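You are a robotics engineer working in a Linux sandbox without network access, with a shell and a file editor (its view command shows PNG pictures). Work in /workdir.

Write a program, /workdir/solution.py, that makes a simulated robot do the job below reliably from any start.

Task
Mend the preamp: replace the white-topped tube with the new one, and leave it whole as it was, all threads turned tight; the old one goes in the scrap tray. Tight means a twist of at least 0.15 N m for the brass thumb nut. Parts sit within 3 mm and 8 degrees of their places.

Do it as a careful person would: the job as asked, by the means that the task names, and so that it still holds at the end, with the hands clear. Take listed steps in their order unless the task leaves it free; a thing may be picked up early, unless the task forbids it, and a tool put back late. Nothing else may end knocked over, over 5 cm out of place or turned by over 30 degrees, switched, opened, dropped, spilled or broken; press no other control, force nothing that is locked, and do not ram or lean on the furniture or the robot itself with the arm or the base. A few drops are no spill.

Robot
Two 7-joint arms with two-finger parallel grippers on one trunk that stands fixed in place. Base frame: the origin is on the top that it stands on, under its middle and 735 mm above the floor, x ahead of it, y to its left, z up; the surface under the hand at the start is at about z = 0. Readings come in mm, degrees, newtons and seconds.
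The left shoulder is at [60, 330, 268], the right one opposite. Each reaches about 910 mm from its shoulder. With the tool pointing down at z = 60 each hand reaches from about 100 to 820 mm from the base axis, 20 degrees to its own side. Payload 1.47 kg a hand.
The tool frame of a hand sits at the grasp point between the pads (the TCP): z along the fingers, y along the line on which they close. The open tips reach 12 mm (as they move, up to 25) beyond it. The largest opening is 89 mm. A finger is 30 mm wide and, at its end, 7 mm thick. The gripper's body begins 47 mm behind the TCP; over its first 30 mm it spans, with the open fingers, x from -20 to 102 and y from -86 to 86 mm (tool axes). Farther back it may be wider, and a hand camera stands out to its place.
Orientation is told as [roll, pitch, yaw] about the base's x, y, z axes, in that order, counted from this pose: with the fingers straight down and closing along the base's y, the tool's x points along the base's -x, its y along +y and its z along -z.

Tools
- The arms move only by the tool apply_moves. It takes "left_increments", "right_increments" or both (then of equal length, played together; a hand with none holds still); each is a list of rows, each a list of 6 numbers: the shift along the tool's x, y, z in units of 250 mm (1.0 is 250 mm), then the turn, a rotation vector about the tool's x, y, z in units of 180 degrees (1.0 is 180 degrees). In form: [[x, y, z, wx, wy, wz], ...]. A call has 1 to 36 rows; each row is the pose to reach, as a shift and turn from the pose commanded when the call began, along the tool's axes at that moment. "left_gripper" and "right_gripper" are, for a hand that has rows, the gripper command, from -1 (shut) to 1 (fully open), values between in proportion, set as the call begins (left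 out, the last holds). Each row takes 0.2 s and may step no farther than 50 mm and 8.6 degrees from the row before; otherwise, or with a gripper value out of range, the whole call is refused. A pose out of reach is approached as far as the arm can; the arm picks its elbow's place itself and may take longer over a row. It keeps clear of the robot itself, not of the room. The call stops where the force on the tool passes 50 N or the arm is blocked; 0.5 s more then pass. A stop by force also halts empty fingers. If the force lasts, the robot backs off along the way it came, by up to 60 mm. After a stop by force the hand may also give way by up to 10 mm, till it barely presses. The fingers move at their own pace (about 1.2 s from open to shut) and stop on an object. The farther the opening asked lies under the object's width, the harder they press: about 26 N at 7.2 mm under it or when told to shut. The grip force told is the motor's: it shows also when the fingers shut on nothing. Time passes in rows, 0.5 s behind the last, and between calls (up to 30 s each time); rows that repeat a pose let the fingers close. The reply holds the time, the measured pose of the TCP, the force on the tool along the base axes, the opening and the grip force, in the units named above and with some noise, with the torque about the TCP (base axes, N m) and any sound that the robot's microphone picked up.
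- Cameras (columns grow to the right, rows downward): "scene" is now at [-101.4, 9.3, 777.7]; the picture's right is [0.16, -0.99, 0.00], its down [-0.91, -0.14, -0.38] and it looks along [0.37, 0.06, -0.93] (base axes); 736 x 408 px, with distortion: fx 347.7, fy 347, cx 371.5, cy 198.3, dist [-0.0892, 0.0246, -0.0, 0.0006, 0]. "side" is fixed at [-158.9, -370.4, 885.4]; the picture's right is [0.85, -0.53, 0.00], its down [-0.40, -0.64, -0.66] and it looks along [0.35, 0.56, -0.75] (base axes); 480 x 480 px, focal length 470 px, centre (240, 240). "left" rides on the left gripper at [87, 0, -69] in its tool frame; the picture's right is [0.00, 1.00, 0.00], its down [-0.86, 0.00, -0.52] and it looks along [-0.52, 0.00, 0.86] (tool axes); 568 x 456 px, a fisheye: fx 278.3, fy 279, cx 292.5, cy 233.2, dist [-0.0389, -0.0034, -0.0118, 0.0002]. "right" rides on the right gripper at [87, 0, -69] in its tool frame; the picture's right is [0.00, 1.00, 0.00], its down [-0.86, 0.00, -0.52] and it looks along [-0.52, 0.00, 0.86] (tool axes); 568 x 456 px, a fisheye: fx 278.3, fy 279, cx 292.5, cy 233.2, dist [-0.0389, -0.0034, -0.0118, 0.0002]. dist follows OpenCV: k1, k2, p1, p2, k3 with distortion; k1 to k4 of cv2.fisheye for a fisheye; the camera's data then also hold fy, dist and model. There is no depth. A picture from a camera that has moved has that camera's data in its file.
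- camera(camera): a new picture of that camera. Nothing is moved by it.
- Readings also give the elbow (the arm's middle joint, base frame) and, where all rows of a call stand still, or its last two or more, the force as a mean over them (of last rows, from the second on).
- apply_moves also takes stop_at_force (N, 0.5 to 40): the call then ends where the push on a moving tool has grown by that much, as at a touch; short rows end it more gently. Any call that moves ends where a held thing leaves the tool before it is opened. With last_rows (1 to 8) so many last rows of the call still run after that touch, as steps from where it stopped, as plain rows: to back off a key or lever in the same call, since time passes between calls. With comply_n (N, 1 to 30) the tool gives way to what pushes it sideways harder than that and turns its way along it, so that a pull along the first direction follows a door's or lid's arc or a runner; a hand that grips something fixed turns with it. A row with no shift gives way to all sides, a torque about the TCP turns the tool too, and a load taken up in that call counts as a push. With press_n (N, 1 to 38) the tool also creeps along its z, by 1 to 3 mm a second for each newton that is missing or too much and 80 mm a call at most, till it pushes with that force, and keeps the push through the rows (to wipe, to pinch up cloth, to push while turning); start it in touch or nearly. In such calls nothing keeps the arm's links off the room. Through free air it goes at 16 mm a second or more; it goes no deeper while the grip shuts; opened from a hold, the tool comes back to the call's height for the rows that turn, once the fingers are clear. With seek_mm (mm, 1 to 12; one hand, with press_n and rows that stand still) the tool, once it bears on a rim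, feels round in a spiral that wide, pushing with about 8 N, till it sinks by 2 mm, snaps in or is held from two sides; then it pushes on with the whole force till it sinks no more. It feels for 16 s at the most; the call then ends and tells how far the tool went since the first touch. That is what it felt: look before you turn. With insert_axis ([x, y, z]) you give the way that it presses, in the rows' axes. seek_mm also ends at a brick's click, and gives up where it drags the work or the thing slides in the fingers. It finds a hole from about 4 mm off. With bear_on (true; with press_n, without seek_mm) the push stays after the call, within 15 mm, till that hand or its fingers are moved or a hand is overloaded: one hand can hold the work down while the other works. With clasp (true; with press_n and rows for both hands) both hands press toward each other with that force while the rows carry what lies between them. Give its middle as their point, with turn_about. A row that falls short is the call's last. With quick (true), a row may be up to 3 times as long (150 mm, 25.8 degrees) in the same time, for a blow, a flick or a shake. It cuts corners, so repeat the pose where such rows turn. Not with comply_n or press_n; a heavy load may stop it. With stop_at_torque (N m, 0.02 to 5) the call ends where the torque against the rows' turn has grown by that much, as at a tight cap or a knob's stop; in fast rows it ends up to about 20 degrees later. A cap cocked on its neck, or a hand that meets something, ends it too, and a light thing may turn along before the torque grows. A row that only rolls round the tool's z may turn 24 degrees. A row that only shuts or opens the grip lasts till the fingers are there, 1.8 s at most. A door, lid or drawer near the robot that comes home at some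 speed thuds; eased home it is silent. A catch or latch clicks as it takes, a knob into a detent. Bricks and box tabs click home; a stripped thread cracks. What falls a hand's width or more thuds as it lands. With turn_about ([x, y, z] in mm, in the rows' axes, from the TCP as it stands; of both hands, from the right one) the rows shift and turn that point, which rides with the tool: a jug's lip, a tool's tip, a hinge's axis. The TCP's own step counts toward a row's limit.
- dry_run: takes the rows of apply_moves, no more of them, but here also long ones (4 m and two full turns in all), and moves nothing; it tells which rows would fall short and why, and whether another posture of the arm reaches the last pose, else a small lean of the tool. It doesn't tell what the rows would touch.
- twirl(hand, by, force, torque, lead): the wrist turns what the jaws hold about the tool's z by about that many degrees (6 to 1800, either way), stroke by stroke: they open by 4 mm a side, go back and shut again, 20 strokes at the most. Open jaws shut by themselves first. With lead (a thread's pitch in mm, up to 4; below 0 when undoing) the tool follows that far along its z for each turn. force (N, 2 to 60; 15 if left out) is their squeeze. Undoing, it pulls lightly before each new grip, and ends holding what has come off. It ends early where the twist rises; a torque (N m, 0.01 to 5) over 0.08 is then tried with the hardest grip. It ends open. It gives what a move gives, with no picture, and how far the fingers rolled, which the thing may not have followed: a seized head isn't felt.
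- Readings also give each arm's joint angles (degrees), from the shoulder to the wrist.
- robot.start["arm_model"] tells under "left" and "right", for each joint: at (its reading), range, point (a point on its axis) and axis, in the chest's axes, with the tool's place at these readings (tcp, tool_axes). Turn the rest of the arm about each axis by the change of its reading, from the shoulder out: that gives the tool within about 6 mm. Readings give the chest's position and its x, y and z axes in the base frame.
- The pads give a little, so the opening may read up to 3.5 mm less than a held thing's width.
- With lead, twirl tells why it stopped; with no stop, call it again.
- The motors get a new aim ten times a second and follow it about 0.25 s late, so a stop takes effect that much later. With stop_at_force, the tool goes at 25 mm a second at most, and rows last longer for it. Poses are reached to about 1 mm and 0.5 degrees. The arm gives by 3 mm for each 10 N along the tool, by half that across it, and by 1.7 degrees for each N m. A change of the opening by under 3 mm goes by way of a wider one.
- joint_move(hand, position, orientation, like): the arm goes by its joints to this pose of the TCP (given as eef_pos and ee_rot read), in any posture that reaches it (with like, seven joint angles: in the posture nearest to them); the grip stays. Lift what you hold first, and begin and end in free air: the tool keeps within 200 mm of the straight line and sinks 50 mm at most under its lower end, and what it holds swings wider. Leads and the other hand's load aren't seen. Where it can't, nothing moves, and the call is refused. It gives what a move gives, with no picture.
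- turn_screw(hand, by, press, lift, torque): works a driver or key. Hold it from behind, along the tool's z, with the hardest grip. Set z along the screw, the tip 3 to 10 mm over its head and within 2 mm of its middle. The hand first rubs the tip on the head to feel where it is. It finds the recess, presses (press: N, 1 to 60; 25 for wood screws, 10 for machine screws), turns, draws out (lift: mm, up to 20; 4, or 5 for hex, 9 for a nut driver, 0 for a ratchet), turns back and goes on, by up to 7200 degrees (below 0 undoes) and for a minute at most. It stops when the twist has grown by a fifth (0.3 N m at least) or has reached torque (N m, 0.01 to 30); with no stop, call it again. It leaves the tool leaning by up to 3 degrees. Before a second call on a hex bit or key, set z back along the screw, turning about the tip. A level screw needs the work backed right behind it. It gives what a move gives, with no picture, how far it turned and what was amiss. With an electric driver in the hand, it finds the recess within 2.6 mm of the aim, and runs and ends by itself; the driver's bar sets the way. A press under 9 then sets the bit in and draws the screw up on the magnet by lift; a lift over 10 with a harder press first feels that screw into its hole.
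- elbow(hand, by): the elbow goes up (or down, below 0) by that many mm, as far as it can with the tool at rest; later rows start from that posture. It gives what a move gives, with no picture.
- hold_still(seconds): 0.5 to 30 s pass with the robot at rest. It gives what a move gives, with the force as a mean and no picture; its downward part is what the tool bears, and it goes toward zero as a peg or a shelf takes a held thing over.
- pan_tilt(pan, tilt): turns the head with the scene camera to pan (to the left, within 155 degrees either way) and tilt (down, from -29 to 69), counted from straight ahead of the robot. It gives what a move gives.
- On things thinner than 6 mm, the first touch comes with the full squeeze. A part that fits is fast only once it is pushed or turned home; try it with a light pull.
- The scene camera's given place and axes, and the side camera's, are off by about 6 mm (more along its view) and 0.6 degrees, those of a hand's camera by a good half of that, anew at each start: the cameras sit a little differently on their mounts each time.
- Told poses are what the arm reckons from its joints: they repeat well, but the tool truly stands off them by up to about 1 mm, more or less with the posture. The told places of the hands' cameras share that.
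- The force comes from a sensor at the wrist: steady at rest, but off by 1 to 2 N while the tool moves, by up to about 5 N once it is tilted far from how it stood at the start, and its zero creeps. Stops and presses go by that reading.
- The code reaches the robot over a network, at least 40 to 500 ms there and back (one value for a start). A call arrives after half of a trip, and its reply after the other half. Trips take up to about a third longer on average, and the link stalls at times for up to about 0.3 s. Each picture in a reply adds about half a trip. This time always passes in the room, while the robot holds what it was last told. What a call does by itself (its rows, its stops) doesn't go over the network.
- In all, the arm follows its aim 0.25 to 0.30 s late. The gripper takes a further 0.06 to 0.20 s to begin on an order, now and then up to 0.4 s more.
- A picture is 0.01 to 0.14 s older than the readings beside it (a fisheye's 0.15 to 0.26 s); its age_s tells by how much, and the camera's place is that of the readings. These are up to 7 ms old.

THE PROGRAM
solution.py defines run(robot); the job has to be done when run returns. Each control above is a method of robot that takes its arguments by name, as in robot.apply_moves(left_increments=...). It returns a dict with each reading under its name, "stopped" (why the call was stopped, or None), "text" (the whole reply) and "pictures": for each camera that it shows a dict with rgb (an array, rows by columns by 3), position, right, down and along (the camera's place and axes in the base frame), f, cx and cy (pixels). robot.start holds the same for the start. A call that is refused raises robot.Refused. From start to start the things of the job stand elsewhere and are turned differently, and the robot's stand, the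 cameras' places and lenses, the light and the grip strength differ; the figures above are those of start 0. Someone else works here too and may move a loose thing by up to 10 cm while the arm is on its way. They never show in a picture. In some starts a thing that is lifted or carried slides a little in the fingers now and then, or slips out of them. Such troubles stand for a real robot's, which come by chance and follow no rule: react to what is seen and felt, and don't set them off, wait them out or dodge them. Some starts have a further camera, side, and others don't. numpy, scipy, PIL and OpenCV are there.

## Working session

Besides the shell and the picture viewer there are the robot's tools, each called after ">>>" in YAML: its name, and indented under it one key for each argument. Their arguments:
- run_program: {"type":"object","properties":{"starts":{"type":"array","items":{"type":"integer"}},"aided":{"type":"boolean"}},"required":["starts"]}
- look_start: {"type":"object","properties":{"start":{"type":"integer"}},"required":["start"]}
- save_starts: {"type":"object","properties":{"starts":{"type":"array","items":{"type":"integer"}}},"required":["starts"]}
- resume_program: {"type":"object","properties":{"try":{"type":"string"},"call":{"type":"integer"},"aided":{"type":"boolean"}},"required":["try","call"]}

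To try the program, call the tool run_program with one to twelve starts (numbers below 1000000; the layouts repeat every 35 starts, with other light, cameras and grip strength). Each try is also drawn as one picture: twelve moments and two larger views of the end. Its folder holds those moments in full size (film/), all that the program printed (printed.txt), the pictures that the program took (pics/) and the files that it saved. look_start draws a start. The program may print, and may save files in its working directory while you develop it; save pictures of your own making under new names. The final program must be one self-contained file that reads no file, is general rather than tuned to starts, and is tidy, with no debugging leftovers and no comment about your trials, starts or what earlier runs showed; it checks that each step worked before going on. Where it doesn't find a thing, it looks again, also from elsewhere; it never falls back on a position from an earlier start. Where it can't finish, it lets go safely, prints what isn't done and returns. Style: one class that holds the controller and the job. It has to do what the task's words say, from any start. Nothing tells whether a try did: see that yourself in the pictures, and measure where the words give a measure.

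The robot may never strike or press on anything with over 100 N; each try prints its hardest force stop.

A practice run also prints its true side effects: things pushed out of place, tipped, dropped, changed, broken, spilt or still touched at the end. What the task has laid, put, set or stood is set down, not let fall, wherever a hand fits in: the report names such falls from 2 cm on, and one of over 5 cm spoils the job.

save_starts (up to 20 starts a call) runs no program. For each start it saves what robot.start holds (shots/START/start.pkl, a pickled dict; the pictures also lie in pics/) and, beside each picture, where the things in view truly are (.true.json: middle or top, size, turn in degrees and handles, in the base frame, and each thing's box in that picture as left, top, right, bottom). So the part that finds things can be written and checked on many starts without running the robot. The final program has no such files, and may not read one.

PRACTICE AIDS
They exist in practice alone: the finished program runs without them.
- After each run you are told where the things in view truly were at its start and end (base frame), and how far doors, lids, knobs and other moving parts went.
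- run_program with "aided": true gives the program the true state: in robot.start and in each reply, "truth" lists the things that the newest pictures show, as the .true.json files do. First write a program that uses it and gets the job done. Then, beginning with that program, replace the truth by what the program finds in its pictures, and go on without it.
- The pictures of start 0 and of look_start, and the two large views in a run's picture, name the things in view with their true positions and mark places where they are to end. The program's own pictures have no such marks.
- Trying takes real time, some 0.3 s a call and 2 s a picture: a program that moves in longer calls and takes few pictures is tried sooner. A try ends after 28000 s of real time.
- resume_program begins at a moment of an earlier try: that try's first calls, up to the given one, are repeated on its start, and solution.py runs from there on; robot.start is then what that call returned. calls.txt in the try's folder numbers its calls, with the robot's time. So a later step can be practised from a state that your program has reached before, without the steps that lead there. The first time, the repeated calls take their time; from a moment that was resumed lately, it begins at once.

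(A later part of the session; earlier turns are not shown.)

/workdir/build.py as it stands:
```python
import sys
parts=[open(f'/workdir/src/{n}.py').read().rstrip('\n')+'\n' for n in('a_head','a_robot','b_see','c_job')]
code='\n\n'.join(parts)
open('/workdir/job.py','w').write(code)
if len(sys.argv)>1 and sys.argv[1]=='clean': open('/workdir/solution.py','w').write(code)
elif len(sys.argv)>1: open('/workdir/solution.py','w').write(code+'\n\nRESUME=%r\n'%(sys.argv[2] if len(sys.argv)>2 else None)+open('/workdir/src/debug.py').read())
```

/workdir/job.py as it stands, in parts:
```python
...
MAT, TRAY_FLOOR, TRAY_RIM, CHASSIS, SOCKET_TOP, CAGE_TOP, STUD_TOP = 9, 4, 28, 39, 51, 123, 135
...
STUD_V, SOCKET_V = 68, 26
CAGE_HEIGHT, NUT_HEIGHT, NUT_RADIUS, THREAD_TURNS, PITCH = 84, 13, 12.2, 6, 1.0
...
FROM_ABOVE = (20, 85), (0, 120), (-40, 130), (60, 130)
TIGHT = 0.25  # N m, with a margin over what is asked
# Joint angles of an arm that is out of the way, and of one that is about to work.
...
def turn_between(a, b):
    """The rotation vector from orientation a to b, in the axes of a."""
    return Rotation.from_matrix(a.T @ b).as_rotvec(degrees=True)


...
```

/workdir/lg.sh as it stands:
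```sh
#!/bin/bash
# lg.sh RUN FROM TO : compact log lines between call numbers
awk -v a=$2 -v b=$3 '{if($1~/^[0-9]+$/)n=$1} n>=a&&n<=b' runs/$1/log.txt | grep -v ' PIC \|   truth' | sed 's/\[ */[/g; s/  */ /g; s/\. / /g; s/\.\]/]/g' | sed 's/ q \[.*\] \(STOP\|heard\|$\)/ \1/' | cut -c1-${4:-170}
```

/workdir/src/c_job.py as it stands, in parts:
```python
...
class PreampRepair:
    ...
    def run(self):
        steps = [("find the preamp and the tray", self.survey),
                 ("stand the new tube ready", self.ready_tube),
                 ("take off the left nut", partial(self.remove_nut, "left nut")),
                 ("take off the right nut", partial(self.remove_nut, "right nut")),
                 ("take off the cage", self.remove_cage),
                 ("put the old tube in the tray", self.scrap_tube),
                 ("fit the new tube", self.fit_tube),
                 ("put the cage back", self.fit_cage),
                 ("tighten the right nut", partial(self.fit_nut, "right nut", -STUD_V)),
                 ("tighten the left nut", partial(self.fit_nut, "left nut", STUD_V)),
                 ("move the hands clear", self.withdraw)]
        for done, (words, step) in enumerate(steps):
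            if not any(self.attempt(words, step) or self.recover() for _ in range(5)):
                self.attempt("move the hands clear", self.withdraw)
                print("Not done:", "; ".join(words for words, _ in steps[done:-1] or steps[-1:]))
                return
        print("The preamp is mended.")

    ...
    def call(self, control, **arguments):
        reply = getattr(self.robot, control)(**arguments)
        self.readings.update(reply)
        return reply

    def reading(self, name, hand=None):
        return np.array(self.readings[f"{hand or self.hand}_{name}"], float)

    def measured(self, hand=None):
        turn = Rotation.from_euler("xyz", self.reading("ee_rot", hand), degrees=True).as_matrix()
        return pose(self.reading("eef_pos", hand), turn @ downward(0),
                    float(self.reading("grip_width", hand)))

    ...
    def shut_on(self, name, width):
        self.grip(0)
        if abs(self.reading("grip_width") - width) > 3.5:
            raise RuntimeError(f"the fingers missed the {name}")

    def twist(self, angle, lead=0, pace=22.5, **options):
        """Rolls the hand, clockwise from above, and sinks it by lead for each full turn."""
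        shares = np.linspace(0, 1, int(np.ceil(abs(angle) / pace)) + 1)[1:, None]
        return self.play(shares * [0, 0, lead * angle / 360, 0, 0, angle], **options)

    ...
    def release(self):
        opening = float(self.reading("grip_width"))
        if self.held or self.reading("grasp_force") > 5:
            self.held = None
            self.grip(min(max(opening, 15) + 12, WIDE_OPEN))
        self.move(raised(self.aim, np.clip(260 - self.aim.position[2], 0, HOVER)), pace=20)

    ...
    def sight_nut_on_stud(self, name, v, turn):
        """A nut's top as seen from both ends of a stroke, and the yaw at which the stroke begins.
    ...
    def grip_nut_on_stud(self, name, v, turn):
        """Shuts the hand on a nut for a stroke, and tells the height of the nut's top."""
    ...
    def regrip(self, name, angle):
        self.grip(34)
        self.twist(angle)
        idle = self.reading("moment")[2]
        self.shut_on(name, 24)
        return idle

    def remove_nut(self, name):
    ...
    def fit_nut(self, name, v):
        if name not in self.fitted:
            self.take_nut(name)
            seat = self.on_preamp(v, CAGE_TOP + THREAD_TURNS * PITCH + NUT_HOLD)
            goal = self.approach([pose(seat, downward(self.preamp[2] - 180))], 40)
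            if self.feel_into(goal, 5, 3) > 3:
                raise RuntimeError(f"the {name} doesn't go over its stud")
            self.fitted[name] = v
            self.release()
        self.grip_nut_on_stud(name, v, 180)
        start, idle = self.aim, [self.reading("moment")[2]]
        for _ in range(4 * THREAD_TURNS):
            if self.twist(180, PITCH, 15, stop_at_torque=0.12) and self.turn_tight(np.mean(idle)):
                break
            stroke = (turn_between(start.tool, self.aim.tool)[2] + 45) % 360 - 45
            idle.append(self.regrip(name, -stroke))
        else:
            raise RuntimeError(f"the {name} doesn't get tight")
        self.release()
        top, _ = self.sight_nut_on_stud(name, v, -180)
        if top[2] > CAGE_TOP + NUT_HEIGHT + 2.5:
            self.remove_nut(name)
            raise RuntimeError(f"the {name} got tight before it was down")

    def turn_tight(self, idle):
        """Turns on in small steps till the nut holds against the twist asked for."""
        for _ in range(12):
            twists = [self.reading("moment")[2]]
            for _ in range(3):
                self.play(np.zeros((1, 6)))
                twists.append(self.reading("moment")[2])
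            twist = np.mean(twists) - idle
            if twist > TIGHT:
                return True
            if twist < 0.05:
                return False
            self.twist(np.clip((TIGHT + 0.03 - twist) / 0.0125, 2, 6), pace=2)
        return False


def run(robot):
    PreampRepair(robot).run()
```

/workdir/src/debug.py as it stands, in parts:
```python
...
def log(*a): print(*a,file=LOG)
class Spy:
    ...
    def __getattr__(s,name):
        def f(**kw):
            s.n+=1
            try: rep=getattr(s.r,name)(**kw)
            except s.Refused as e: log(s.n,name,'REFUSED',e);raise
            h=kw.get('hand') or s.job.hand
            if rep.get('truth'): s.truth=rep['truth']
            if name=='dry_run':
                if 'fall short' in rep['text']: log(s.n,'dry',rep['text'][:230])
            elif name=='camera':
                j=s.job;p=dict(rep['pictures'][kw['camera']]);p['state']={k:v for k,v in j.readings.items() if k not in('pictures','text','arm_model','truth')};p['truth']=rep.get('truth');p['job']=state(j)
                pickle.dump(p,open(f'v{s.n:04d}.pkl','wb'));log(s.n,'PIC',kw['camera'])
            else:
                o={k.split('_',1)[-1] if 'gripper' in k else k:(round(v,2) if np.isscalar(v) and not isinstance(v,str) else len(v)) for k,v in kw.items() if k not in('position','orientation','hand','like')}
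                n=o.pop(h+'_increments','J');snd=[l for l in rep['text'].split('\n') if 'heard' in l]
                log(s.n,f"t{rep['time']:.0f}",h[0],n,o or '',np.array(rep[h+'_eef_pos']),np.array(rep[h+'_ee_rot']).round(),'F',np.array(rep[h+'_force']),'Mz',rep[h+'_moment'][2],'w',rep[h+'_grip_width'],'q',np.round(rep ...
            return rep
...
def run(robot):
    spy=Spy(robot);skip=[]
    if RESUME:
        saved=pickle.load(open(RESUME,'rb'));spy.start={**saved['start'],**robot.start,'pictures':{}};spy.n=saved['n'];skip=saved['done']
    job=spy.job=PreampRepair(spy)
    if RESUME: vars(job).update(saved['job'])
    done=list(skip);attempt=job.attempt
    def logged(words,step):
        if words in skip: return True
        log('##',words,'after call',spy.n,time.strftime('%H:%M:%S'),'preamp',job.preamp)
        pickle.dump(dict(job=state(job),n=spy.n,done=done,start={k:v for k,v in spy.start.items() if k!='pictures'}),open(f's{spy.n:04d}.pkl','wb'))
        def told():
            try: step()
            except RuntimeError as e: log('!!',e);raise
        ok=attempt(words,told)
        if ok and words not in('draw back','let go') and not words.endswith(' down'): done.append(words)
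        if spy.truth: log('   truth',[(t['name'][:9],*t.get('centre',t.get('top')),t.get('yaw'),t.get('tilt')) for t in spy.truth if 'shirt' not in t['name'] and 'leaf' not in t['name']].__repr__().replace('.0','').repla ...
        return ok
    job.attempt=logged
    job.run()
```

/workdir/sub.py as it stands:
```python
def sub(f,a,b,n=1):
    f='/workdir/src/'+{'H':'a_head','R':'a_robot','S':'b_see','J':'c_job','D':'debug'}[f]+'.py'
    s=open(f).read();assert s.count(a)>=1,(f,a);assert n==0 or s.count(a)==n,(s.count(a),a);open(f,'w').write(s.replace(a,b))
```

```bash
cd /workdir && cat sub.py && python3 - <<'E'
from sub import sub
s=open('src/c_job.py').read()
a=s.index("        self.grip_nut_on_stud(name, v, 180)\n        start, idle")
b=s.index("def run(robot):")
s=s[:a]+'''        self.grip_nut_on_stud(name, v, 180)
        start, snug = self.aim, False
        for _ in range(5 * THREAD_TURNS):
            if snug and self.turn_tight():
                break
            snug = not snug and self.twist(180, PITCH, 15, stop_at_torque=0.12)
            self.regrip(name, 45 - (turn_between(start.tool, self.aim.tool)[2] + 45) % 360)
        else:
            raise RuntimeError(f"the {name} doesn't get tight")
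        self.release()
        top, _ = self.sight_nut_on_stud(name, v, -180)
        if top[2] > CAGE_TOP + NUT_HEIGHT + 2.5:
            self.remove_nut(name)
            raise RuntimeError(f"the {name} got tight before it was down")

    def turn_tight(self):
        """Turns a snug nut on with the hardest grip, and tells whether it held against the twist."""
        reply = self.call("twirl", hand=self.hand, by=90, torque=TIGHT, lead=PITCH)
        self.aim = self.measured()
        return "torque asked for" in (reply["stopped"] or "")

    def try_nut(self, name, v):
        """Sees to it that a nut is still tight once the other one has drawn the cage down."""
        self.grip_nut_on_stud(name, v, 180)
        if not self.turn_tight():
            self.release()
            self.fit_nut(name, v)
        self.release()


'''+s[b:]
open('src/c_job.py','w').write(s)
sub('J','''        self.twist(angle)
        idle = self.reading("moment")[2]
        self.shut_on(name, 24)
        return idle
''','''        self.twist(angle)
        self.shut_on(name, 24)
''')
sub('J','''                 ("move the hands clear", self.withdraw)]''','''                 ("try the right nut again", partial(self.try_nut, "right nut", -STUD_V)),
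                 ("move the hands clear", self.withdraw)]''')
sub('J','''        shares = np.linspace(0, 1, int(np.ceil(abs(angle) / pace)) + 1)[1:, None]''','''        shares = np.linspace(0, 1, int(abs(angle) / pace) + 2)[1:, None]''')
sub('J','''def twist(self, angle, lead=0, pace=22.5,''','''def twist(self, angle, lead=0, pace=23,''')
sub('H','TIGHT = 0.25','TIGHT = 0.28')
sub('D','''            except RuntimeError as e: log('!!',e);raise
''','''            except RuntimeError as e:
                log('!!',e);fails.append(words)
                if len(fails)>5 or fails.count(words)>2: raise SystemExit('dev guard')
                raise
''')
sub('D','done=list(skip);','done=list(skip);fails=[];')
sub('D',"            s.n+=1\n","            s.n+=1\n            if s.n>1500: raise SystemExit('dev guard: calls')\n")
sub('D',"log(s.n,f\"t{rep['time']:.0f}\"","if name=='twirl': log('   twirl:',[l for l in rep['text'].split('\\n') if 'rolled' in l or 'stopped' in l])\n                log(s.n,f\"t{rep['time']:.0f}\"")
E
python3 build.py dev && python3 -c "import solution" && rm -f log.txt
```

```text
def sub(f,a,b,n=1):
    f='/workdir/src/'+{'H':'a_head','R':'a_robot','S':'b_see','J':'c_job','D':'debug'}[f]+'.py'
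    s=open(f).read();assert s.count(a)>=1,(f,a);assert n==0 or s.count(a)==n,(s.count(a),a);open(f,'w').write(s.replace(a,b))
```

>>> run_program:
  starts: [0,2,7,10,16,24]

```text
start 0: the program crashed; ended at 424 s after 179 calls; force stops 0; side effects: none; picture: runs/026_start0/film.png
truly, at the start (base frame, mm): tube cage middle [195.0, 150.0, 81.0], turned -90.0 degrees; tube middle [195.0, 176.0, 77.0], turned -90.0 degrees; tube middle [87.0, 220.0, 37.0], turned 159.0 degrees; brass thumb nut middle [195.0, 218.0, 129.0], turned -90.0 degrees; brass thumb nut middle [195.0, 82.0, 129.0], turned -90.0 degrees; white-topped tube middle [195.0, 124.0, 77.0], turned -90.0 degrees; scrap tray top [229.0, -220.0, 4.0], turned -89.0 degrees; teal band t-shirt middle [405.0, 572.0, 36.0], its own corners (two of the hem, then the upper outer ends) [[326.0, 572.0, 2.0], [398.0, 583.0, 2.0], [452.0, 479.0, 1.0], [350.0, 655.0, 1.0]], the middle of its top edge [487.0, 559.0, 5.0], 19% lying open; preamp leaflet middle [511.0, 132.0, 133.0], turned -94.0 degrees; tube preamp middle [219.0, 150.0, 72.0], turned -90.0 degrees; preamp board middle [225.0, 150.0, 12.0], turned -90.0 degrees
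truly, at the end (base frame, mm): tube cage middle [195.0, 150.0, 81.0], turned -90.0 degrees; tube middle [195.0, 176.0, 77.0], turned -90.0 degrees; tube middle [286.0, -66.0, 46.0], turned 159.0 degrees; brass thumb nut middle [190.0, 206.0, 132.0], turned -99.0 degrees; brass thumb nut middle [195.0, 82.0, 129.0], turned -90.0 degrees; white-topped tube middle [195.0, 124.0, 77.0], turned -90.0 degrees; scrap tray top [229.0, -220.0, 4.0], turned -89.0 degrees; preamp leaflet middle [511.0, 132.0, 133.0], turned -94.0 degrees; tube preamp middle [219.0, 150.0, 72.0], turned -90.0 degrees; orange band t-shirt middle [395.0, -272.0, 36.0], its own corners (two of the hem, then the upper outer ends) [[474.0, -273.0, 2.0], [402.0, -283.0, 2.0], [348.0, -180.0, 1.0], [450.0, -355.0, 1.0]], the middle of its top edge [313.0, -259.0, 5.0], 19% lying open; scrap tray middle [229.0, -220.0, 14.0], turned -89.0 degrees; preamp board middle [225.0, 150.0, 12.0], turned -90.0 degrees
Trying to take off the left nut: the left nut slipped out
Trying to take off the left nut: there is no place to look from
dev guard

start 2: the program ran to its end; ended at 1208 s after 642 calls; force stops 0; side effects: none; picture: runs/026_start2/film.png
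truly, at the start (base frame, mm): tube cage middle [245.0, 200.0, 81.0], turned -90.0 degrees; tube middle [245.0, 226.0, 77.0], turned -90.0 degrees; tube middle [338.0, 330.0, 36.0], turned -170.0 degrees; brass thumb nut middle [245.0, 268.0, 129.0], turned -90.0 degrees; brass thumb nut middle [245.0, 132.0, 129.0], turned -90.0 degrees; white-topped tube middle [245.0, 174.0, 77.0], turned -90.0 degrees; scrap tray top [239.0, -235.0, 4.0], turned -82.0 degrees; preamp leaflet middle [529.0, 218.0, 133.0], turned -96.0 degrees; orange band t-shirt middle [445.0, -222.0, 36.0], its own corners (two of the hem, then the upper outer ends) [[524.0, -223.0, 2.0], [452.0, -233.0, 2.0], [398.0, -130.0, 1.0], [500.0, -305.0, 1.0]], the middle of its top edge [363.0, -209.0, 5.0], 19% lying open; teal band t-shirt middle [455.0, 622.0, 36.0], its own corners (two of the hem, then the upper outer ends) [[376.0, 622.0, 2.0], [448.0, 633.0, 2.0], [502.0, 529.0, 1.0], [400.0, 705.0, 1.0]], the middle of its top edge [537.0, 609.0, 5.0], 19% lying open; tube preamp middle [269.0, 200.0, 72.0], turned -90.0 degrees; preamp board middle [275.0, 200.0, 12.0], turned -90.0 degrees
truly, at the end (base frame, mm): tube cage middle [244.0, 200.0, 81.0], turned -90.0 degrees; tube middle [245.0, 225.0, 77.0], turned -90.0 degrees; tube middle [246.0, 173.0, 78.0], turned -89.0 degrees; brass thumb nut middle [245.0, 267.0, 129.0], turned -53.0 degrees; brass thumb nut middle [245.0, 131.0, 129.0], turned 174.0 degrees; white-topped tube middle [240.0, -235.0, 41.0], turned -90.0 degrees; scrap tray top [239.0, -235.0, 4.0], turned -82.0 degrees; orange band t-shirt middle [445.0, -222.0, 36.0], its own corners (two of the hem, then the upper outer ends) [[524.0, -223.0, 2.0], [452.0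, -233.0, 2.0], [398.0, -130.0, 1.0], [500.0, -305.0, 1.0]], the middle of its top edge [363.0, -209.0, 5.0], 19% lying open; preamp leaflet middle [529.0, 218.0, 133.0], turned -96.0 degrees; tube preamp middle [269.0, 199.0, 72.0], turned -90.0 degrees; scrap tray middle [239.0, -235.0, 14.0], turned -82.0 degrees; preamp board middle [275.0, 199.0, 12.0], turned -90.0 degrees
The preamp is mended.

start 7: the program ran to its end; ended at 1526 s after 718 calls; force stops 0; side effects: none; picture: runs/026_start7/film.png
truly, at the start (base frame, mm): tube cage middle [245.0, 200.0, 81.0], turned -90.0 degrees; tube middle [245.0, 226.0, 77.0], turned -90.0 degrees; tube middle [201.0, 349.0, 46.0], turned 50.0 degrees; brass thumb nut middle [245.0, 268.0, 129.0], turned -90.0 degrees; brass thumb nut middle [245.0, 132.0, 129.0], turned -90.0 degrees; white-topped tube middle [245.0, 174.0, 77.0], turned -90.0 degrees; scrap tray top [222.0, -240.0, 4.0], turned -95.0 degrees; teal band t-shirt middle [455.0, 622.0, 36.0], its own corners (two of the hem, then the upper outer ends) [[376.0, 622.0, 2.0], [448.0, 633.0, 2.0], [502.0, 529.0, 1.0], [400.0, 705.0, 1.0]], the middle of its top edge [537.0, 609.0, 5.0], 19% lying open; preamp leaflet middle [529.0, 182.0, 133.0], turned -103.0 degrees; orange band t-shirt middle [445.0, -222.0, 36.0], its own corners (two of the hem, then the upper outer ends) [[524.0, -223.0, 2.0], [452.0, -233.0, 2.0], [398.0, -130.0, 1.0], [500.0, -305.0, 1.0]], the middle of its top edge [363.0, -209.0, 5.0], 19% lying open; tube preamp middle [269.0, 200.0, 72.0], turned -90.0 degrees
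truly, at the end (base frame, mm): tube cage middle [244.0, 200.0, 81.0], turned -90.0 degrees; tube middle [244.0, 225.0, 77.0], turned -90.0 degrees; tube middle [244.0, 173.0, 77.0], turned -89.0 degrees; brass thumb nut middle [244.0, 267.0, 129.0], turned -154.0 degrees; brass thumb nut middle [244.0, 131.0, 129.0], turned -129.0 degrees; white-topped tube middle [225.0, -234.0, 41.0], turned -105.0 degrees; scrap tray top [222.0, -240.0, 4.0], turned -95.0 degrees; orange band t-shirt middle [445.0, -222.0, 36.0], its own corners (two of the hem, then the upper outer ends) [[524.0, -223.0, 2.0], [452.0, -233.0, 2.0], [398.0, -130.0, 1.0], [500.0, -305.0, 1.0]], the middle of its top edge [363.0, -209.0, 5.0], 19% lying open; preamp leaflet middle [529.0, 182.0, 133.0], turned -103.0 degrees; tube preamp middle [268.0, 199.0, 72.0], turned -90.0 degrees; scrap tray middle [222.0, -240.0, 14.0], turned -95.0 degrees; preamp board middle [275.0, 200.0, 12.0], turned -90.0 degrees
Trying to tighten the left nut: the fingers missed the left nut
Trying to tighten the left nut: the left nut slipped out
The preamp is mended.

start 10: the program crashed; ended at 661 s after 328 calls; force stops 0; side effects: none; picture: runs/026_start10/film.png
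truly, at the start (base frame, mm): tube cage middle [245.0, 250.0, 81.0], turned -90.0 degrees; tube middle [245.0, 276.0, 77.0], turned -90.0 degrees; tube middle [331.0, 598.0, 15.0], turned 66.0 degrees; brass thumb nut middle [245.0, 318.0, 129.0], turned -90.0 degrees; brass thumb nut middle [245.0, 182.0, 129.0], turned -90.0 degrees; white-topped tube middle [245.0, 224.0, 77.0], turned -90.0 degrees; scrap tray top [244.0, -194.0, 4.0], turned -109.0 degrees; orange band t-shirt middle [445.0, -172.0, 36.0], its own corners (two of the hem, then the upper outer ends) [[524.0, -173.0, 2.0], [452.0, -183.0, 2.0], [398.0, -80.0, 1.0], [500.0, -255.0, 1.0]], the middle of its top edge [363.0, -159.0, 5.0], 19% lying open; preamp leaflet middle [544.0, 217.0, 133.0], turned -86.0 degrees; teal band t-shirt middle [455.0, 672.0, 36.0], its own corners (two of the hem, then the upper outer ends) [[376.0, 672.0, 2.0], [448.0, 683.0, 2.0], [502.0, 579.0, 1.0], [400.0, 755.0, 1.0]], the middle of its top edge [537.0, 659.0, 5.0], 19% lying open; scrap tray middle [244.0, -194.0, 14.0], turned -109.0 degrees; tube preamp middle [269.0, 250.0, 72.0], turned -90.0 degrees
truly, at the end (base frame, mm): tube cage middle [245.0, 250.0, 81.0], turned -90.0 degrees; tube middle [245.0, 276.0, 77.0], turned -90.0 degrees; tube middle [390.0, 27.0, 19.0], turned 107.0 degrees; brass thumb nut middle [245.0, 318.0, 129.0], turned -90.0 degrees; brass thumb nut middle [245.0, 182.0, 129.0], turned -90.0 degrees; white-topped tube middle [245.0, 224.0, 77.0], turned -90.0 degrees; scrap tray top [244.0, -194.0, 4.0], turned -109.0 degrees; orange band t-shirt middle [445.0, -172.0, 36.0], its own corners (two of the hem, then the upper outer ends) [[524.0, -173.0, 2.0], [452.0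, -183.0, 2.0], [398.0, -80.0, 1.0], [500.0, -255.0, 1.0]], the middle of its top edge [363.0, -159.0, 5.0], 19% lying open; scrap tray middle [244.0, -194.0, 14.0], turned -109.0 degrees; preamp leaflet middle [544.0, 217.0, 133.0], turned -86.0 degrees; tube preamp middle [269.0, 250.0, 72.0], turned -90.0 degrees; preamp board middle [275.0, 250.0, 12.0], turned -90.0 degrees
Trying to stand the new tube ready: the new tube won't stay standing
Trying to stand the new tube ready: the new tube isn't to be seen
dev guard

start 16: the program ran to its end; ended at 1347 s after 704 calls; force stops 0; side effects: none; picture: runs/026_start16/film.png
truly, at the start (base frame, mm): tube cage middle [245.0, 200.0, 81.0], turned -90.0 degrees; tube middle [245.0, 226.0, 77.0], turned -90.0 degrees; tube middle [303.0, 434.0, 46.0], turned 39.0 degrees; brass thumb nut middle [245.0, 268.0, 129.0], turned -90.0 degrees; brass thumb nut middle [245.0, 132.0, 129.0], turned -90.0 degrees; white-topped tube middle [245.0, 174.0, 77.0], turned -90.0 degrees; scrap tray top [203.0, -225.0, 4.0], turned -102.0 degrees; preamp leaflet middle [541.0, 129.0, 133.0], turned -101.0 degrees; teal band t-shirt middle [455.0, 622.0, 36.0], its own corners (two of the hem, then the upper outer ends) [[376.0, 622.0, 2.0], [448.0, 633.0, 2.0], [502.0, 529.0, 1.0], [400.0, 705.0, 1.0]], the middle of its top edge [537.0, 609.0, 5.0], 19% lying open; orange band t-shirt middle [445.0, -222.0, 36.0], its own corners (two of the hem, then the upper outer ends) [[524.0, -223.0, 2.0], [452.0, -233.0, 2.0], [398.0, -130.0, 1.0], [500.0, -305.0, 1.0]], the middle of its top edge [363.0, -209.0, 5.0], 19% lying open; tube preamp middle [269.0, 200.0, 72.0], turned -90.0 degrees
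truly, at the end (base frame, mm): tube cage middle [245.0, 199.0, 81.0], turned -90.0 degrees; tube middle [245.0, 225.0, 77.0], turned -90.0 degrees; tube middle [244.0, 173.0, 77.0], turned -90.0 degrees; brass thumb nut middle [245.0, 267.0, 129.0], turned -20.0 degrees; brass thumb nut middle [245.0, 131.0, 129.0], turned -129.0 degrees; white-topped tube middle [203.0, -217.0, 41.0], turned -105.0 degrees; scrap tray top [203.0, -225.0, 4.0], turned -102.0 degrees; preamp leaflet middle [541.0, 129.0, 133.0], turned -101.0 degrees; orange band t-shirt middle [445.0, -222.0, 36.0], its own corners (two of the hem, then the upper outer ends) [[524.0, -223.0, 2.0], [452.0, -233.0, 2.0], [398.0, -130.0, 1.0], [500.0, -305.0, 1.0]], the middle of its top edge [363.0, -209.0, 5.0], 19% lying open; tube preamp middle [269.0, 199.0, 72.0], turned -90.0 degrees; scrap tray middle [203.0, -225.0, 14.0], turned -102.0 degrees; preamp board middle [275.0, 199.0, 12.0], turned -90.0 degrees
The preamp is mended.

start 24: the program crashed; ended at 627 s after 380 calls; force stops 0; side effects: none; picture: runs/026_start24/film.png
truly, at the start (base frame, mm): tube cage middle [245.0, 200.0, 81.0], turned -90.0 degrees; tube middle [245.0, 226.0, 77.0], turned -90.0 degrees; tube middle [155.0, 404.0, 14.0], turned 51.0 degrees; brass thumb nut middle [245.0, 268.0, 129.0], turned -90.0 degrees; brass thumb nut middle [245.0, 132.0, 129.0], turned -90.0 degrees; white-topped tube middle [245.0, 174.0, 77.0], turned -90.0 degrees; scrap tray top [201.0, -217.0, 4.0], turned -83.0 degrees; teal band t-shirt middle [455.0, 622.0, 36.0], its own corners (two of the hem, then the upper outer ends) [[376.0, 622.0, 2.0], [448.0, 633.0, 2.0], [502.0, 529.0, 1.0],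 [400.0, 705.0, 1.0]], the middle of its top edge [537.0, 609.0, 5.0], 19% lying open; preamp leaflet middle [520.0, 222.0, 133.0], turned -101.0 degrees; tube preamp middle [269.0, 200.0, 72.0], turned -90.0 degrees; preamp board middle [275.0, 200.0, 12.0], turned -90.0 degrees
truly, at the end (base frame, mm): tube cage middle [245.0, 200.0, 81.0], turned -90.0 degrees; tube middle [245.0, 226.0, 77.0], turned -90.0 degrees; tube middle [338.0, -16.0, 23.0], turned -178.0 degrees; brass thumb nut middle [245.0, 268.0, 129.0], turned -90.0 degrees; brass thumb nut middle [245.0, 132.0, 129.0], turned -90.0 degrees; white-topped tube middle [245.0, 174.0, 77.0], turned -90.0 degrees; scrap tray top [201.0, -217.0, 4.0], turned -83.0 degrees; tube preamp middle [269.0, 200.0, 72.0], turned -90.0 degrees; preamp board middle [275.0, 200.0, 12.0], turned -90.0 degrees; orange band t-shirt middle [445.0, -222.0, 36.0], its own corners (two of the hem, then the upper outer ends) [[524.0, -223.0, 2.0], [452.0, -233.0, 2.0], [398.0, -130.0, 1.0], [500.0, -305.0, 1.0]], the middle of its top edge [363.0, -209.0, 5.0], 19% lying open; scrap tray middle [201.0, -217.0, 14.0], turned -83.0 degrees; preamp leaflet middle [520.0, 222.0, 133.0], turned -101.0 degrees
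Trying to stand the new tube ready: there is no clear way for the arm
Trying to set the new tube down: the arm fell short
Trying to stand the new tube ready: the new tube won't stay standing
dev guard
```

```bash
cd /workdir; for s in 0 2 7 10 16 24; do echo "== $s"; grep '^##\|^!!\|twirl' runs/026_start$s/log.txt | cut -c1-150 | sed 's/ preamp \[.*//' ; done
```

```text
== 0
## find the preamp and the tray after call 0 20:59:09 preamp None
## stand the new tube ready after call 41 21:00:51
## take off the left nut after call 98 21:03:31
!! the left nut slipped out
## let go after call 169 21:06:17
## draw back after call 171 21:06:19
## take off the left nut after call 175 21:06:23
!! there is no place to look from
## let go after call 175 21:06:23
## draw back after call 176 21:06:24
## take off the left nut after call 179 21:06:25
!! there is no place to look from
== 2
## find the preamp and the tray after call 0 20:59:29 preamp None
## stand the new tube ready after call 41 21:00:56
## take off the left nut after call 99 21:03:07
## take off the right nut after call 172 21:05:45
## take off the cage after call 244 21:07:35
## put the old tube in the tray after call 270 21:08:02
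## fit the new tube after call 323 21:09:15
## put the cage back after call 374 21:10:22
## tighten the right nut after call 417 21:11:09
   twirl: ['fingers rolled: 40.0', 'stopped: the twist at the wrist rose to the torque asked for']
## tighten the left nut after call 520 21:14:11
   twirl: ['fingers rolled: 40.0', 'stopped: the twist at the wrist rose to the torque asked for']
## try the right nut again after call 624 21:17:06
   twirl: ['fingers rolled: 1.0', 'stopped: the twist at the wrist rose to the torque asked for']
## move the hands clear after call 638 21:17:28
== 7
## find the preamp and the tray after call 0 20:59:11 preamp None
## stand the new tube ready after call 42 21:00:47
## take off the left nut after call 90 21:02:39
## take off the right nut after call 161 21:05:42
## take off the cage after call 236 21:07:53
## put the old tube in the tray after call 262 21:08:25
## fit the new tube after call 311 21:09:39
## put the cage back after call 389 21:11:39
## tighten the right nut after call 432 21:12:35
   twirl: ['fingers rolled: 21.0', 'stopped: the twist at the wrist rose to the torque asked for']
## tighten the left nut after call 535 21:16:01
!! the fingers missed the left nut
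## let go after call 554 21:16:28
## draw back after call 556 21:16:30
## tighten the left nut after call 560 21:16:35
!! the left nut slipped out
## let go after call 589 21:17:17
## draw back after call 591 21:17:19
## tighten the left nut after call 596 21:17:24
   twirl: ['fingers rolled: 10.0', 'stopped: the twist at the wrist rose to the torque asked for']
## try the right nut again after call 700 21:20:22
   twirl: ['fingers rolled: 58.0', 'stopped: the twist at the wrist rose to the torque asked for']
## move the hands clear after call 714 21:20:47
== 10
## find the preamp and the tray after call 0 20:59:09 preamp None
## stand the new tube ready after call 37 21:00:23
!! the new tube won't stay standing
## let go after call 193 21:05:36
## draw back after call 194 21:05:37
## stand the new tube ready after call 198 21:05:41
!! the new tube isn't to be seen
## let go after call 247 21:06:56
## draw back after call 248 21:07:00
## stand the new tube ready after call 251 21:07:03
!! neither hand can get at the new tube
== 16
## find the preamp and the tray after call 0 20:59:27 preamp None
## stand the new tube ready after call 42 21:00:56
## take off the left nut after call 104 21:03:40
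## take off the right nut after call 179 21:06:07
## take off the cage after call 253 21:07:58
## put the old tube in the tray after call 279 21:08:27
## fit the new tube after call 328 21:09:34
## put the cage back after call 435 21:11:43
## tighten the right nut after call 478 21:12:31
   twirl: ['fingers rolled: 21.0', 'stopped: the twist at the wrist rose to the torque asked for']
## tighten the left nut after call 581 21:15:28
   twirl: ['fingers rolled: 11.0', 'stopped: the twist at the wrist rose to the torque asked for']
## try the right nut again after call 686 21:18:39
   twirl: ['fingers rolled: 58.0', 'stopped: the twist at the wrist rose to the torque asked for']
## move the hands clear after call 700 21:19:02
== 24
## find the preamp and the tray after call 0 20:59:11 preamp None
## stand the new tube ready after call 42 21:00:35
!! there is no clear way for the arm
## set the new tube down after call 77 21:01:26
!! the arm fell short
## draw back after call 79 21:01:28
## set the new tube down after call 82 21:01:34
## let go after call 90 21:01:53
## draw back after call 91 21:01:55
## stand the new tube ready after call 95 21:02:01
!! the new tube won't stay standing
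## let go after call 238 21:06:19
## draw back after call 239 21:06:20
## stand the new tube ready after call 244 21:06:25
!! the new tube won't stay standing
```

```bash
cd /workdir && ./lg.sh 026_start0 100 180 150
```

```text
100 t248 r 1 {'gripper': 0.01} [262.8 -153.7 145.3] [0 -0 75] F [-0.1 -0.1 0.3] Mz 0.01 w 45.1 
101 t254 r 22 [281.9 -8.5 197 ] [0 -0 165] F [-0.2 0.1 0.2] Mz 0.0 w 45.1 
102 t259 r 22 [238.2 150.7 204.8] [0 0 -105] F [0.1 0.2 0.1] Mz 0.0 w 45.1 
103 t263 r 11 [194.3 217.7 193.1] [-0 -0 -64] F [-0.2 -0.1 0 ] Mz -0.01 w 45.1 
104 t264 r 1 [194.5 217.6 193.1] [-0 -0 -64] F [-0.1 0 0.1] Mz 0.01 w 45.1 
107 t271 r 22 [194.9 217.2 193.6] [0 0 144] F [-0.4 -0.3 0.6] Mz -0.01 w 45.1 
108 t273 r 5 [195 217.1 193.5] [0 0 116] F [0.1 -0.4 -0.2] Mz 0.01 w 45.1 
109 t274 r 1 [195.1 217.1 193.4] [0 0 116] F [0 -0.3 -0.1] Mz 0.0 w 45.1 
 = fit_nut [194.62, 217.04, 135.45] 0.77
111 t276 r 2 [195.3 217.3 180.6] [0 0 116] F [0.2 -0.1 -0.1] Mz 0.0 w 45.1 
112 t279 r 7 {'stop_at_force': 8} [194.8 217.6 150.4] [-0 0 116] F [0 0.4 -0.2] Mz 0.01 w 45.1 
113 t281 r 1 {'gripper': -1.0} [194.5 217.4 150.1] [-0 0 116] F [-1 -0.6 0.1] Mz -0.04 w 23.7 
114 t284 r 8 [194.4 217.8 150.7] [0 0 -64] F [-0.7 3.1 0.1] Mz -0.01 w 23.3 
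115 t285 r 1 {'gripper': -0.24} [194.5 216.6 150.9] [0 0 -64] F [-0.1 0.4 0.1] Mz 0.0 w 33.7 
116 t288 r 8 [194.6 217 150.8] [0 0 116] F [-0.8 -0.2 0.2] Mz -0.01 w 33.7 
117 t290 r 1 {'gripper': -1.0} [194.8 216.5 151 ] [0 -0 116] F [0.1 1 0 ] Mz -0.03 w 23.3 
118 t292 r 8 [194 218.1 151.5] [0 0 -64] F [-0.2 2.2 0.1] Mz 0.02 w 23.3 
119 t294 r 1 {'gripper': -0.24} [195.2 217.2 151.6] [0 0 -64] F [-0.3 -0.3 0 ] Mz 0.01 w 34.4 
120 t297 r 8 [194.2 217.1 151.5] [-0 0 116] F [0 0 0.1] Mz 0.01 w 34.4 
121 t298 r 1 {'gripper': -1.0} [194.3 217.2 151.8] [-0 0 116] F [-2 -1.4 0.8] Mz -0.01 w 23.3 
122 t301 r 8 [194.6 217.6 152.3] [0 0 -64] F [-0.8 0.4 -0.2] Mz 0.04 w 23.3 
123 t303 r 1 {'gripper': -0.24} [194.6 217.6 152.2] [0 0 -64] F [-0.2 0.2 0 ] Mz 0.01 w 34.4 
124 t306 r 8 [195 217.2 151.9] [0 -0 116] F [0.3 0.1 0.1] Mz 0.01 w 34.4 
125 t307 r 1 {'gripper': -1.0} [194.7 217.3 152.1] [0 -0 116] F [0.3 0.1 -0.2] Mz 0.0 w 23.3 
126 t310 r 8 [194.5 217.7 152.6] [0 0 -64] F [0.5 0.5 0.4] Mz -0.01 w 23.3 
127 t312 r 1 {'gripper': -0.24} [194.4 216.5 152.6] [0 0 -64] F [-0.4 0.3 0.1] Mz 0.02 w 34.4 
128 t315 r 8 [195.1 217.1 152.7] [0 0 116] F [-0.2 0.4 0.2] Mz 0.01 w 34.4 
129 t317 r 1 {'gripper': -1.0} [194.6 216.9 152.7] [0 0 116] F [-2 -0.8 0.6] Mz 0.03 w 23.3 
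130 t319 r 8 [194.3 217.5 153.2] [0 0 -64] F [0.1 3.1 -0.4] Mz -0.01 w 23.3 
131 t321 r 1 {'gripper': -0.24} [194.5 217.3 152.7] [0 0 -64] F [-0.3 0.3 0 ] Mz 0.01 w 34.4 
132 t324 r 8 [195.1 217.2 152.9] [0 0 116] F [-0.5 0 0.3] Mz 0.02 w 34.4 
133 t326 r 1 {'gripper': -1.0} [194.6 217.3 152.7] [0 0 116] F [-0.1 0.2 -0.2] Mz 0.02 w 23.3 
134 t329 r 8 [194.4 217.3 153.2] [0 0 -64] F [0.1 0.4 -0.1] Mz -0.01 w 23.3 
135 t330 r 1 {'gripper': -0.24} [194.4 217.3 153.1] [0 0 -64] F [-0.1 0.3 -0.2] Mz 0.0 w 34.4 
136 t333 r 8 [194.7 216.6 153.5] [0 -0 116] F [-0.6 0.3 0.5] Mz 0.01 w 34.4 
137 t335 r 1 {'gripper': -1.0} [194.8 216.7 153.4] [0 -0 116] F [0.2 0.5 0.3] Mz 0.0 w 23.3 
138 t338 r 8 [194.1 217.7 153.7] [0 0 -64] F [0.3 3.4 -0.2] Mz -0.01 w 23.3 
139 t339 r 1 {'gripper': -0.24} [194.3 216.5 153.8] [0 -0 -64] F [-0.5 0.3 -0.3] Mz 0.02 w 34.4 
140 t342 r 8 [194.4 217 153.4] [-0 0 116] F [-0.3 0.4 0.2] Mz 0.03 w 34.4 
141 t344 r 1 {'gripper': -1.0} [194.6 217 154.4] [-0 0 116] F [0.3 0.4 0 ] Mz 0.01 w 23.3 
142 t347 r 8 [194.7 217.1 154.9] [0 0 -64] F [-0.2 -0.5 2.7] Mz 0.01 w 23.3 
143 t348 r 1 {'gripper': -0.24} [194.7 216.9 154.2] [0 0 -64] F [-0.2 0.1 0 ] Mz 0.01 w 34.4 
144 t351 r 8 [195.6 217 154 ] [-0 0 116] F [-0.5 0.1 0.1] Mz 0.0 w 34.4 
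145 t353 r 1 {'gripper': -1.0} [194.7 216.9 154.1] [-0 0 116] F [-1.5 -0.9 0.4] Mz 0.01 w 23.3 
146 t356 r 8 [194.3 217.5 154.7] [0 0 -64] F [-0.4 0 0.6] Mz 0.01 w 23.3 
147 t357 r 1 {'gripper': -0.24} [194.2 217.5 154.6] [0 0 -64] F [-0.6 0.2 0 ] Mz 0.02 w 34.4 
148 t360 r 8 [195.5 217.2 155.1] [0 -0 116] F [-0.3 0.2 0.1] Mz 0.02 w 34.4 
149 t362 r 1 {'gripper': -1.0} [194.4 217.2 154.8] [0 0 116] F [-1.2 0.3 -0.5] Mz 0.03 w 23.3 
150 t365 r 8 [194.5 217.2 155.3] [-0 0 -64] F [0.3 0.4 0.6] Mz 0.03 w 23.3 
151 t366 r 1 {'gripper': -0.24} [194.4 217.1 155.3] [-0 0 -64] F [-0.6 0.4 0.1] Mz 0.03 w 34.4 
152 t369 r 8 [194.9 216.8 155 ] [-0 -0 116] F [-0.2 -0.1 -0.3] Mz 0.02 w 34.4 
153 t371 r 1 {'gripper': -1.0} [194.6 216.8 155.1] [-0 -0 116] F [-1 0 0.1] Mz 0.03 w 23.3 
154 t374 r 8 [194.4 217.3 155.6] [0 0 -64] F [-0.3 1.3 0.3] Mz 0.02 w 23.3 
155 t375 r 1 {'gripper': -0.24} [194.4 217.3 155.6] [0 0 -64] F [-0.4 0.6 0 ] Mz 0.02 w 34.4 
156 t378 r 8 [194.7 217 155.9] [-0 0 116] F [-0.4 -0.1 0 ] Mz 0.02 w 34.4 
157 t380 r 1 {'gripper': -1.0} [194.6 216.9 155.8] [-0 0 116] F [-0.9 -0.4 0.2] Mz 0.01 w 23.3 
158 t382 r 8 [194.7 217.1 156.2] [0 0 -64] F [-0.4 0.2 0.6] Mz 0.02 w 23.3 
159 t384 r 1 {'gripper': -0.24} [194.6 217.2 156.1] [0 0 -64] F [-0.3 0.3 0 ] Mz 0.0 w 34.4 
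160 t387 r 8 [194.8 217.1 156.1] [-0 0 116] F [-0.1 0.2 0.3] Mz 0.03 w 34.4 
161 t389 r 1 {'gripper': -1.0} [194.5 217.1 155.9] [-0 0 116] F [-0.4 0.3 0.4] Mz 0.02 w 23.3 
162 t392 r 8 [194.5 217 156 ] [0 0 -64] F [-0.8 -0.2 0.3] Mz 0.02 w 23.3 
163 t394 r 1 {'gripper': -0.24} [194.8 217.1 156.9] [0 0 -64] F [-0.7 0 -0.1] Mz 0.02 w 34.4 
164 t396 r 8 [194.4 217.3 156.9] [0 -0 116] F [-0.3 0.6 -0.2] Mz 0.01 w 34.4 
165 t398 r 1 {'gripper': -1.0} [194.9 217 156.7] [0 -0 116] F [-0.3 0.4 0.2] Mz 0.02 w 23.3 
166 t401 r 8 [194.5 216.9 157.4] [0 -0 -64] F [-0.6 0.4 0.2] Mz 0.02 w 23.3 
167 t404 r 7 {'stop_at_force': 5} [194.7 217 163.1] [0 -0 -64] F [-0.1 0.2 -0.6] Mz 0.02 w 23.3 
168 t406 r 6 [194.7 216.9 179.4] [0 -0 -64] F [-0.4 0.2 -0.5] Mz 0.02 w 23.3 
169 t408 r 4 [194.6 217.1 233.5] [0 -0 -64] F [-0.8 -0.2 0 ] Mz 0.02 w 0.0 STOP stopped in row 4 (right hand): the held thing left the tool; the comma
!! the left nut slipped out
## let go after call 169 21:06:17 preamp [194.7 149 -0 ]
170 t410 r 1 {'gripper': -0.39} [194.6 217.1 233.3] [0 -0 -64] F [-0.6 0 -0.2] Mz 0.02 w 26.6 
171 t412 r 3 [194.7 216.9 259.7] [0 -0 -64] F [-0.4 0.5 0 ] Mz 0.02 w 26.6 
## draw back after call 171 21:06:19 preamp [194.7 149 -0 ]
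173 t414 r 1 {'gripper': 1.0} [194.8 216.8 259.4] [0 -0 -64] F [-0.6 0.4 0 ] Mz 0.01 w 88.8 
174 t418 r 11 [360.6 -30.2 366.3] [0 0 -135] F [-0.4 0.3 -0.4] Mz 0.02 w 88.8 
175 t419 r J [360.6 -29.7 366.4] [0 0 -135] F [-0.6 0 -0.1] Mz 0.02 w 88.8 
## take off the left nut after call 175 21:06:23 preamp [194.7 149 -0 ]
!! there is no place to look from
## let go after call 175 21:06:23 preamp [194.7 149 -0 ]
176 t421 r 2 [360.6 -29.8 366.4] [0 0 -135] F [-0.4 0.2 -0.1] Mz 0.02 w 88.8 
## draw back after call 176 21:06:24 preamp [194.7 149 -0 ]
178 t423 r 2 [360.8 -29.8 366.4] [-0 -0 -135] F [-0.2 0.2 0 ] Mz 0.02 w 88.8 
179 t424 r J [360.6 -29.7 366.3] [0 0 -135] F [-0.3 0.2 -0.4] Mz 0.02 w 88.8 
## take off the left nut after call 179 21:06:25 preamp [194.7 149 -0 ]
!! there is no place to look from
```

```bash
cd /workdir && ./lg.sh 026_start7 535 610 150; ls runs/026_start0 runs/026_start0/film
```

```text
 = fit_nut [244.5, 131.59, 136.06] 0.8
## tighten the left nut after call 535 21:16:01 preamp [244.4 200.4 0 ]
537 t1121 r 1 {'gripper': 1.0} [244.4 132.4 193.9] [-0 -0 108] F [-0.4 -0.6 0.2] Mz 0.01 w 88.7 
538 t1126 r 16 [372.8 64.2 118.4] [0 -0 -165] F [0.1 -0.7 0.4] Mz 0.01 w 88.7 
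539 t1127 r 1 [372.8 64.3 118.7] [0 -0 -165] F [-0.1 -0.5 0.2] Mz 0.01 w 88.7 
542 t1133 r 22 [284.4 63.6 184.4] [-0 0 -86] F [0.3 -0.2 0.2] Mz 0.02 w 88.7 
543 t1138 r 22 [196.6 41.1 180.4] [0 -0 -0] F [-0.3 -0.3 0.3] Mz 0.02 w 88.7 
544 t1140 r 3 [196.1 41.8 118.6] [0 0 -0] F [0.3 -0.6 0.3] Mz 0.02 w 88.7 
545 t1141 r 1 [196.2 41.8 118.9] [0 0 -0] F [0.1 -0.4 -0.3] Mz 0.02 w 88.7 
 = spot_nut {centre=[285.16, 42.29, 22.0]}
548 t1144 r 1 {'gripper': -0.1} [196.2 41.8 118.8] [0 0 -0] F [0 -0.7 0.3] Mz 0.02 w 39.7 
549 t1150 r 22 [259.5 44.5 140.4] [0 0 -152] F [-0.2 -0.6 0.2] Mz 0.01 w 39.7 
550 t1152 r 10 [285.1 42.1 106.7] [0 0 150] F [-0.2 -0.3 0.5] Mz 0.02 w 39.7 
551 t1154 r 1 [285.1 42.3 106.9] [0 0 150] F [0.1 -0.4 0.3] Mz 0.02 w 39.7 
 = fit_nut [285.63, 42.06, 22.0] 0.75
553 t1158 r 15 {'stop_at_force': 8} [285.5 41.9 36.6] [0 0 150] F [-0.2 -0.7 0.2] Mz 0.02 w 39.7 
554 t1160 r 1 {'gripper': -1.0} [285.5 41.8 36.6] [0 0 150] F [0.1 -0.7 0.4] Mz 0.02 w 0.0 
!! the fingers missed the left nut
## let go after call 554 21:16:28 preamp [244.4 200.4 0 ]
555 t1162 r 1 {'gripper': -0.39} [285.5 41.8 36.6] [0 0 150] F [0.2 -0.7 0.2] Mz 0.02 w 26.7 
556 t1163 r 5 [285 42.2 107.1] [0 0 150] F [-0.1 -0.4 0.4] Mz 0.01 w 26.7 
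## draw back after call 556 21:16:30 preamp [244.4 200.4 0 ]
558 t1166 r 1 {'gripper': 1.0} [285.1 42.2 106.8] [0 0 150] F [-0.1 -0.6 0.4] Mz 0.02 w 88.7 
559 t1170 r 14 [360.8 -30.5 366.6] [-0 0 -135] F [-0.1 -0.5 0.1] Mz 0.01 w 88.7 
560 t1171 r J [360.4 -29.5 366.4] [-0 0 -135] F [0 -0.5 0 ] Mz 0.01 w 88.7 
## tighten the left nut after call 560 21:16:35 preamp [244.4 200.4 0 ]
562 t1175 r 11 [375 41.6 121.8] [0 -0 -180] F [-0.2 -0.3 0.2] Mz 0.02 w 88.7 
563 t1176 r 1 [375.4 41.3 122 ] [0 -0 -180] F [0 -0.3 -0.1] Mz 0.02 w 88.7 
566 t1182 r 22 [289.7 52.6 143 ] [0 0 -98] F [0 -0.7 0 ] Mz 0.01 w 88.7 
567 t1188 r 22 [206.4 44.5 140 ] [0 -0 -12] F [0.2 -0.4 0 ] Mz 0.02 w 88.7 
568 t1190 r 5 [196 41.9 120.6] [0 0 -0] F [-0.3 -0.6 0.3] Mz 0.02 w 88.7 
569 t1191 r 1 [196.1 41.9 120.8] [0 -0 -0] F [-0.1 -0.4 0.1] Mz 0.01 w 88.7 
 = spot_nut None
 = spot_nut {centre=[209.68, 28.93, 22.0]}
572 t1196 r 13 [145.9 92.4 122.2] [0 -0 -45] F [-0.1 -0.2 0.1] Mz 0.01 w 88.7 
573 t1197 r 1 [145.9 92.4 122 ] [0 -0 -45] F [-0.1 -0.7 0.3] Mz 0.01 w 88.7 
576 t1204 r 22 [239.9 61.8 179.6] [0 0 -124] F [0 -0.5 0.1] Mz 0.02 w 88.7 
577 t1208 r 17 [299.2 27.8 122.2] [0 0 -180] F [0 -0.6 0.3] Mz 0.02 w 88.7 
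578 t1209 r 1 [299.4 27.9 122.5] [0 0 -180] F [-0.2 -0.4 0.4] Mz 0.02 w 88.7 
 = spot_nut {centre=[209.49, 28.65, 22.0]}
581 t1212 r 1 {'gripper': -0.1} [299.4 27.8 122.4] [0 0 180] F [-0.2 -0.7 0.4] Mz 0.02 w 39.7 
582 t1218 r 22 [220.3 30.8 108.5] [0 -0 -22] F [0.1 -0.9 0.3] Mz 0.03 w 39.7 
583 t1220 r 4 [209.8 29.2 106.1] [0 -0 -0] F [0.1 -0.4 -0.1] Mz 0.01 w 39.7 
584 t1221 r 1 [209.8 29.3 106.1] [0 -0 -0] F [0.1 -0.4 0 ] Mz 0.01 w 39.7 
 = fit_nut [209.98, 28.57, 22.0] 0.66
586 t1225 r 14 {'stop_at_force': 8} [210.1 28.7 36.7] [0 -0 -0] F [-0.1 -0.6 0.2] Mz 0.01 w 39.7 
587 t1227 r 1 {'gripper': -1.0} [210.1 28.6 36.8] [0 -0 -0] F [-0.1 -0.5 0 ] Mz 0.0 w 24.8 
588 t1229 r 6 [209.8 28.4 52.5] [0 -0 -0] F [-0.1 -0.6 -0.4] Mz 0.01 w 24.8 
589 t1231 r 4 [209.9 29 106.9] [0 -0 -0] F [0.1 -0.5 0.3] Mz 0.01 w 0.0 STOP stopped in row 4 (right hand): the held thing left the tool; the commande
!! the left nut slipped out
## let go after call 589 21:17:17 preamp [244.4 200.4 0 ]
590 t1233 r 1 {'gripper': -0.39} [209.8 29 106.8] [0 -0 -0] F [0.1 -0.6 0.3] Mz 0.01 w 26.7 
591 t1235 r 5 [210 29 176.9] [0 -0 -0] F [0.3 -0.6 0.3] Mz 0.02 w 26.7 
## draw back after call 591 21:17:19 preamp [244.4 200.4 0 ]
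593 t1237 r 1 {'gripper': 1.0} [210 29 176.7] [0 -0 -0] F [0.2 -0.4 0 ] Mz 0.01 w 88.7 
594 t1243 r 22 [316 8.2 298.3] [0 0 -88] F [-0.2 -0.5 0 ] Mz 0.01 w 88.7 
595 t1246 r 13 [360.8 -30.6 366.8] [-0 0 -135] F [-0.1 -0.5 0 ] Mz 0.02 w 88.7 
596 t1248 r J [360.4 -29.8 366 ] [0 0 -135] F [-0.1 -0.8 0.2] Mz 0.01 w 88.7 
## tighten the left nut after call 596 21:17:24 preamp [244.4 200.4 0 ]
598 t1254 r 21 [145.9 92.4 130.2] [-0 0 -45] F [0.1 -0.6 -0.1] Mz 0.01 w 88.7 
599 t1255 r 1 [146.2 92.6 130.4] [-0 0 -45] F [0 -0.7 0 ] Mz 0.0 w 88.7 
602 t1262 r 22 [240 62.3 180.4] [-0 0 -125] F [0.2 -0.6 0.1] Mz 0.01 w 88.7 
603 t1266 r 17 [299.7 28.6 130.3] [0 0 -180] F [-0.1 -0.5 0.4] Mz 0.02 w 88.7 
604 t1267 r 1 [299.7 28.5 130.4] [0 0 -180] F [0 -0.8 0.2] Mz 0.0 w 88.7 
 = spot_nut {centre=[209.35, 32.24, 22.0]}
607 t1270 r 1 {'gripper': -0.1} [299.7 28.5 130.4] [0 0 -180] F [-0.1 -0.5 0.1] Mz 0.01 w 40.3 
608 t1275 r 22 [230.6 34 112.4] [0 -0 -21] F [0.2 -0.4 0.1] Mz 0.0 w 40.3 
609 t1278 r 8 [209.1 32.2 106.6] [-0 -0 30] F [-0.1 -0.4 -0.1] Mz 0.01 w 40.3 
610 t1279 r 1 [209.2 32.3 106.7] [-0 -0 30] F [0.2 -0.5 -0.1] Mz 0.01 w 40.3 
runs/026_start0:
calls.txt
film
film.png
log.txt
pics
printed.txt
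s0000.pkl
s0041.pkl
s0098.pkl
s0169.pkl
s0171.pkl
s0175.pkl
s0176.pkl
s0179.pkl
solution.py
v0007.pkl
v0011.pkl
v0015.pkl
v0019.pkl
v0029.pkl
v0033.pkl
v0037.pkl
v0041.pkl
v0045.pkl
v0049.pkl
v0054.pkl
v0066.pkl
v0089.pkl
v0093.pkl
v0098.pkl
v0105.pkl
v0110.pkl

runs/026_start0/film:
00_0s.png
01_20s.png
02_46s.png
03_66s.png
04_85s.png
05_135s.png
06_160s.png
07_206s.png
08_248s.png
09_294s.png
10_366s.png
11_424s.png
```

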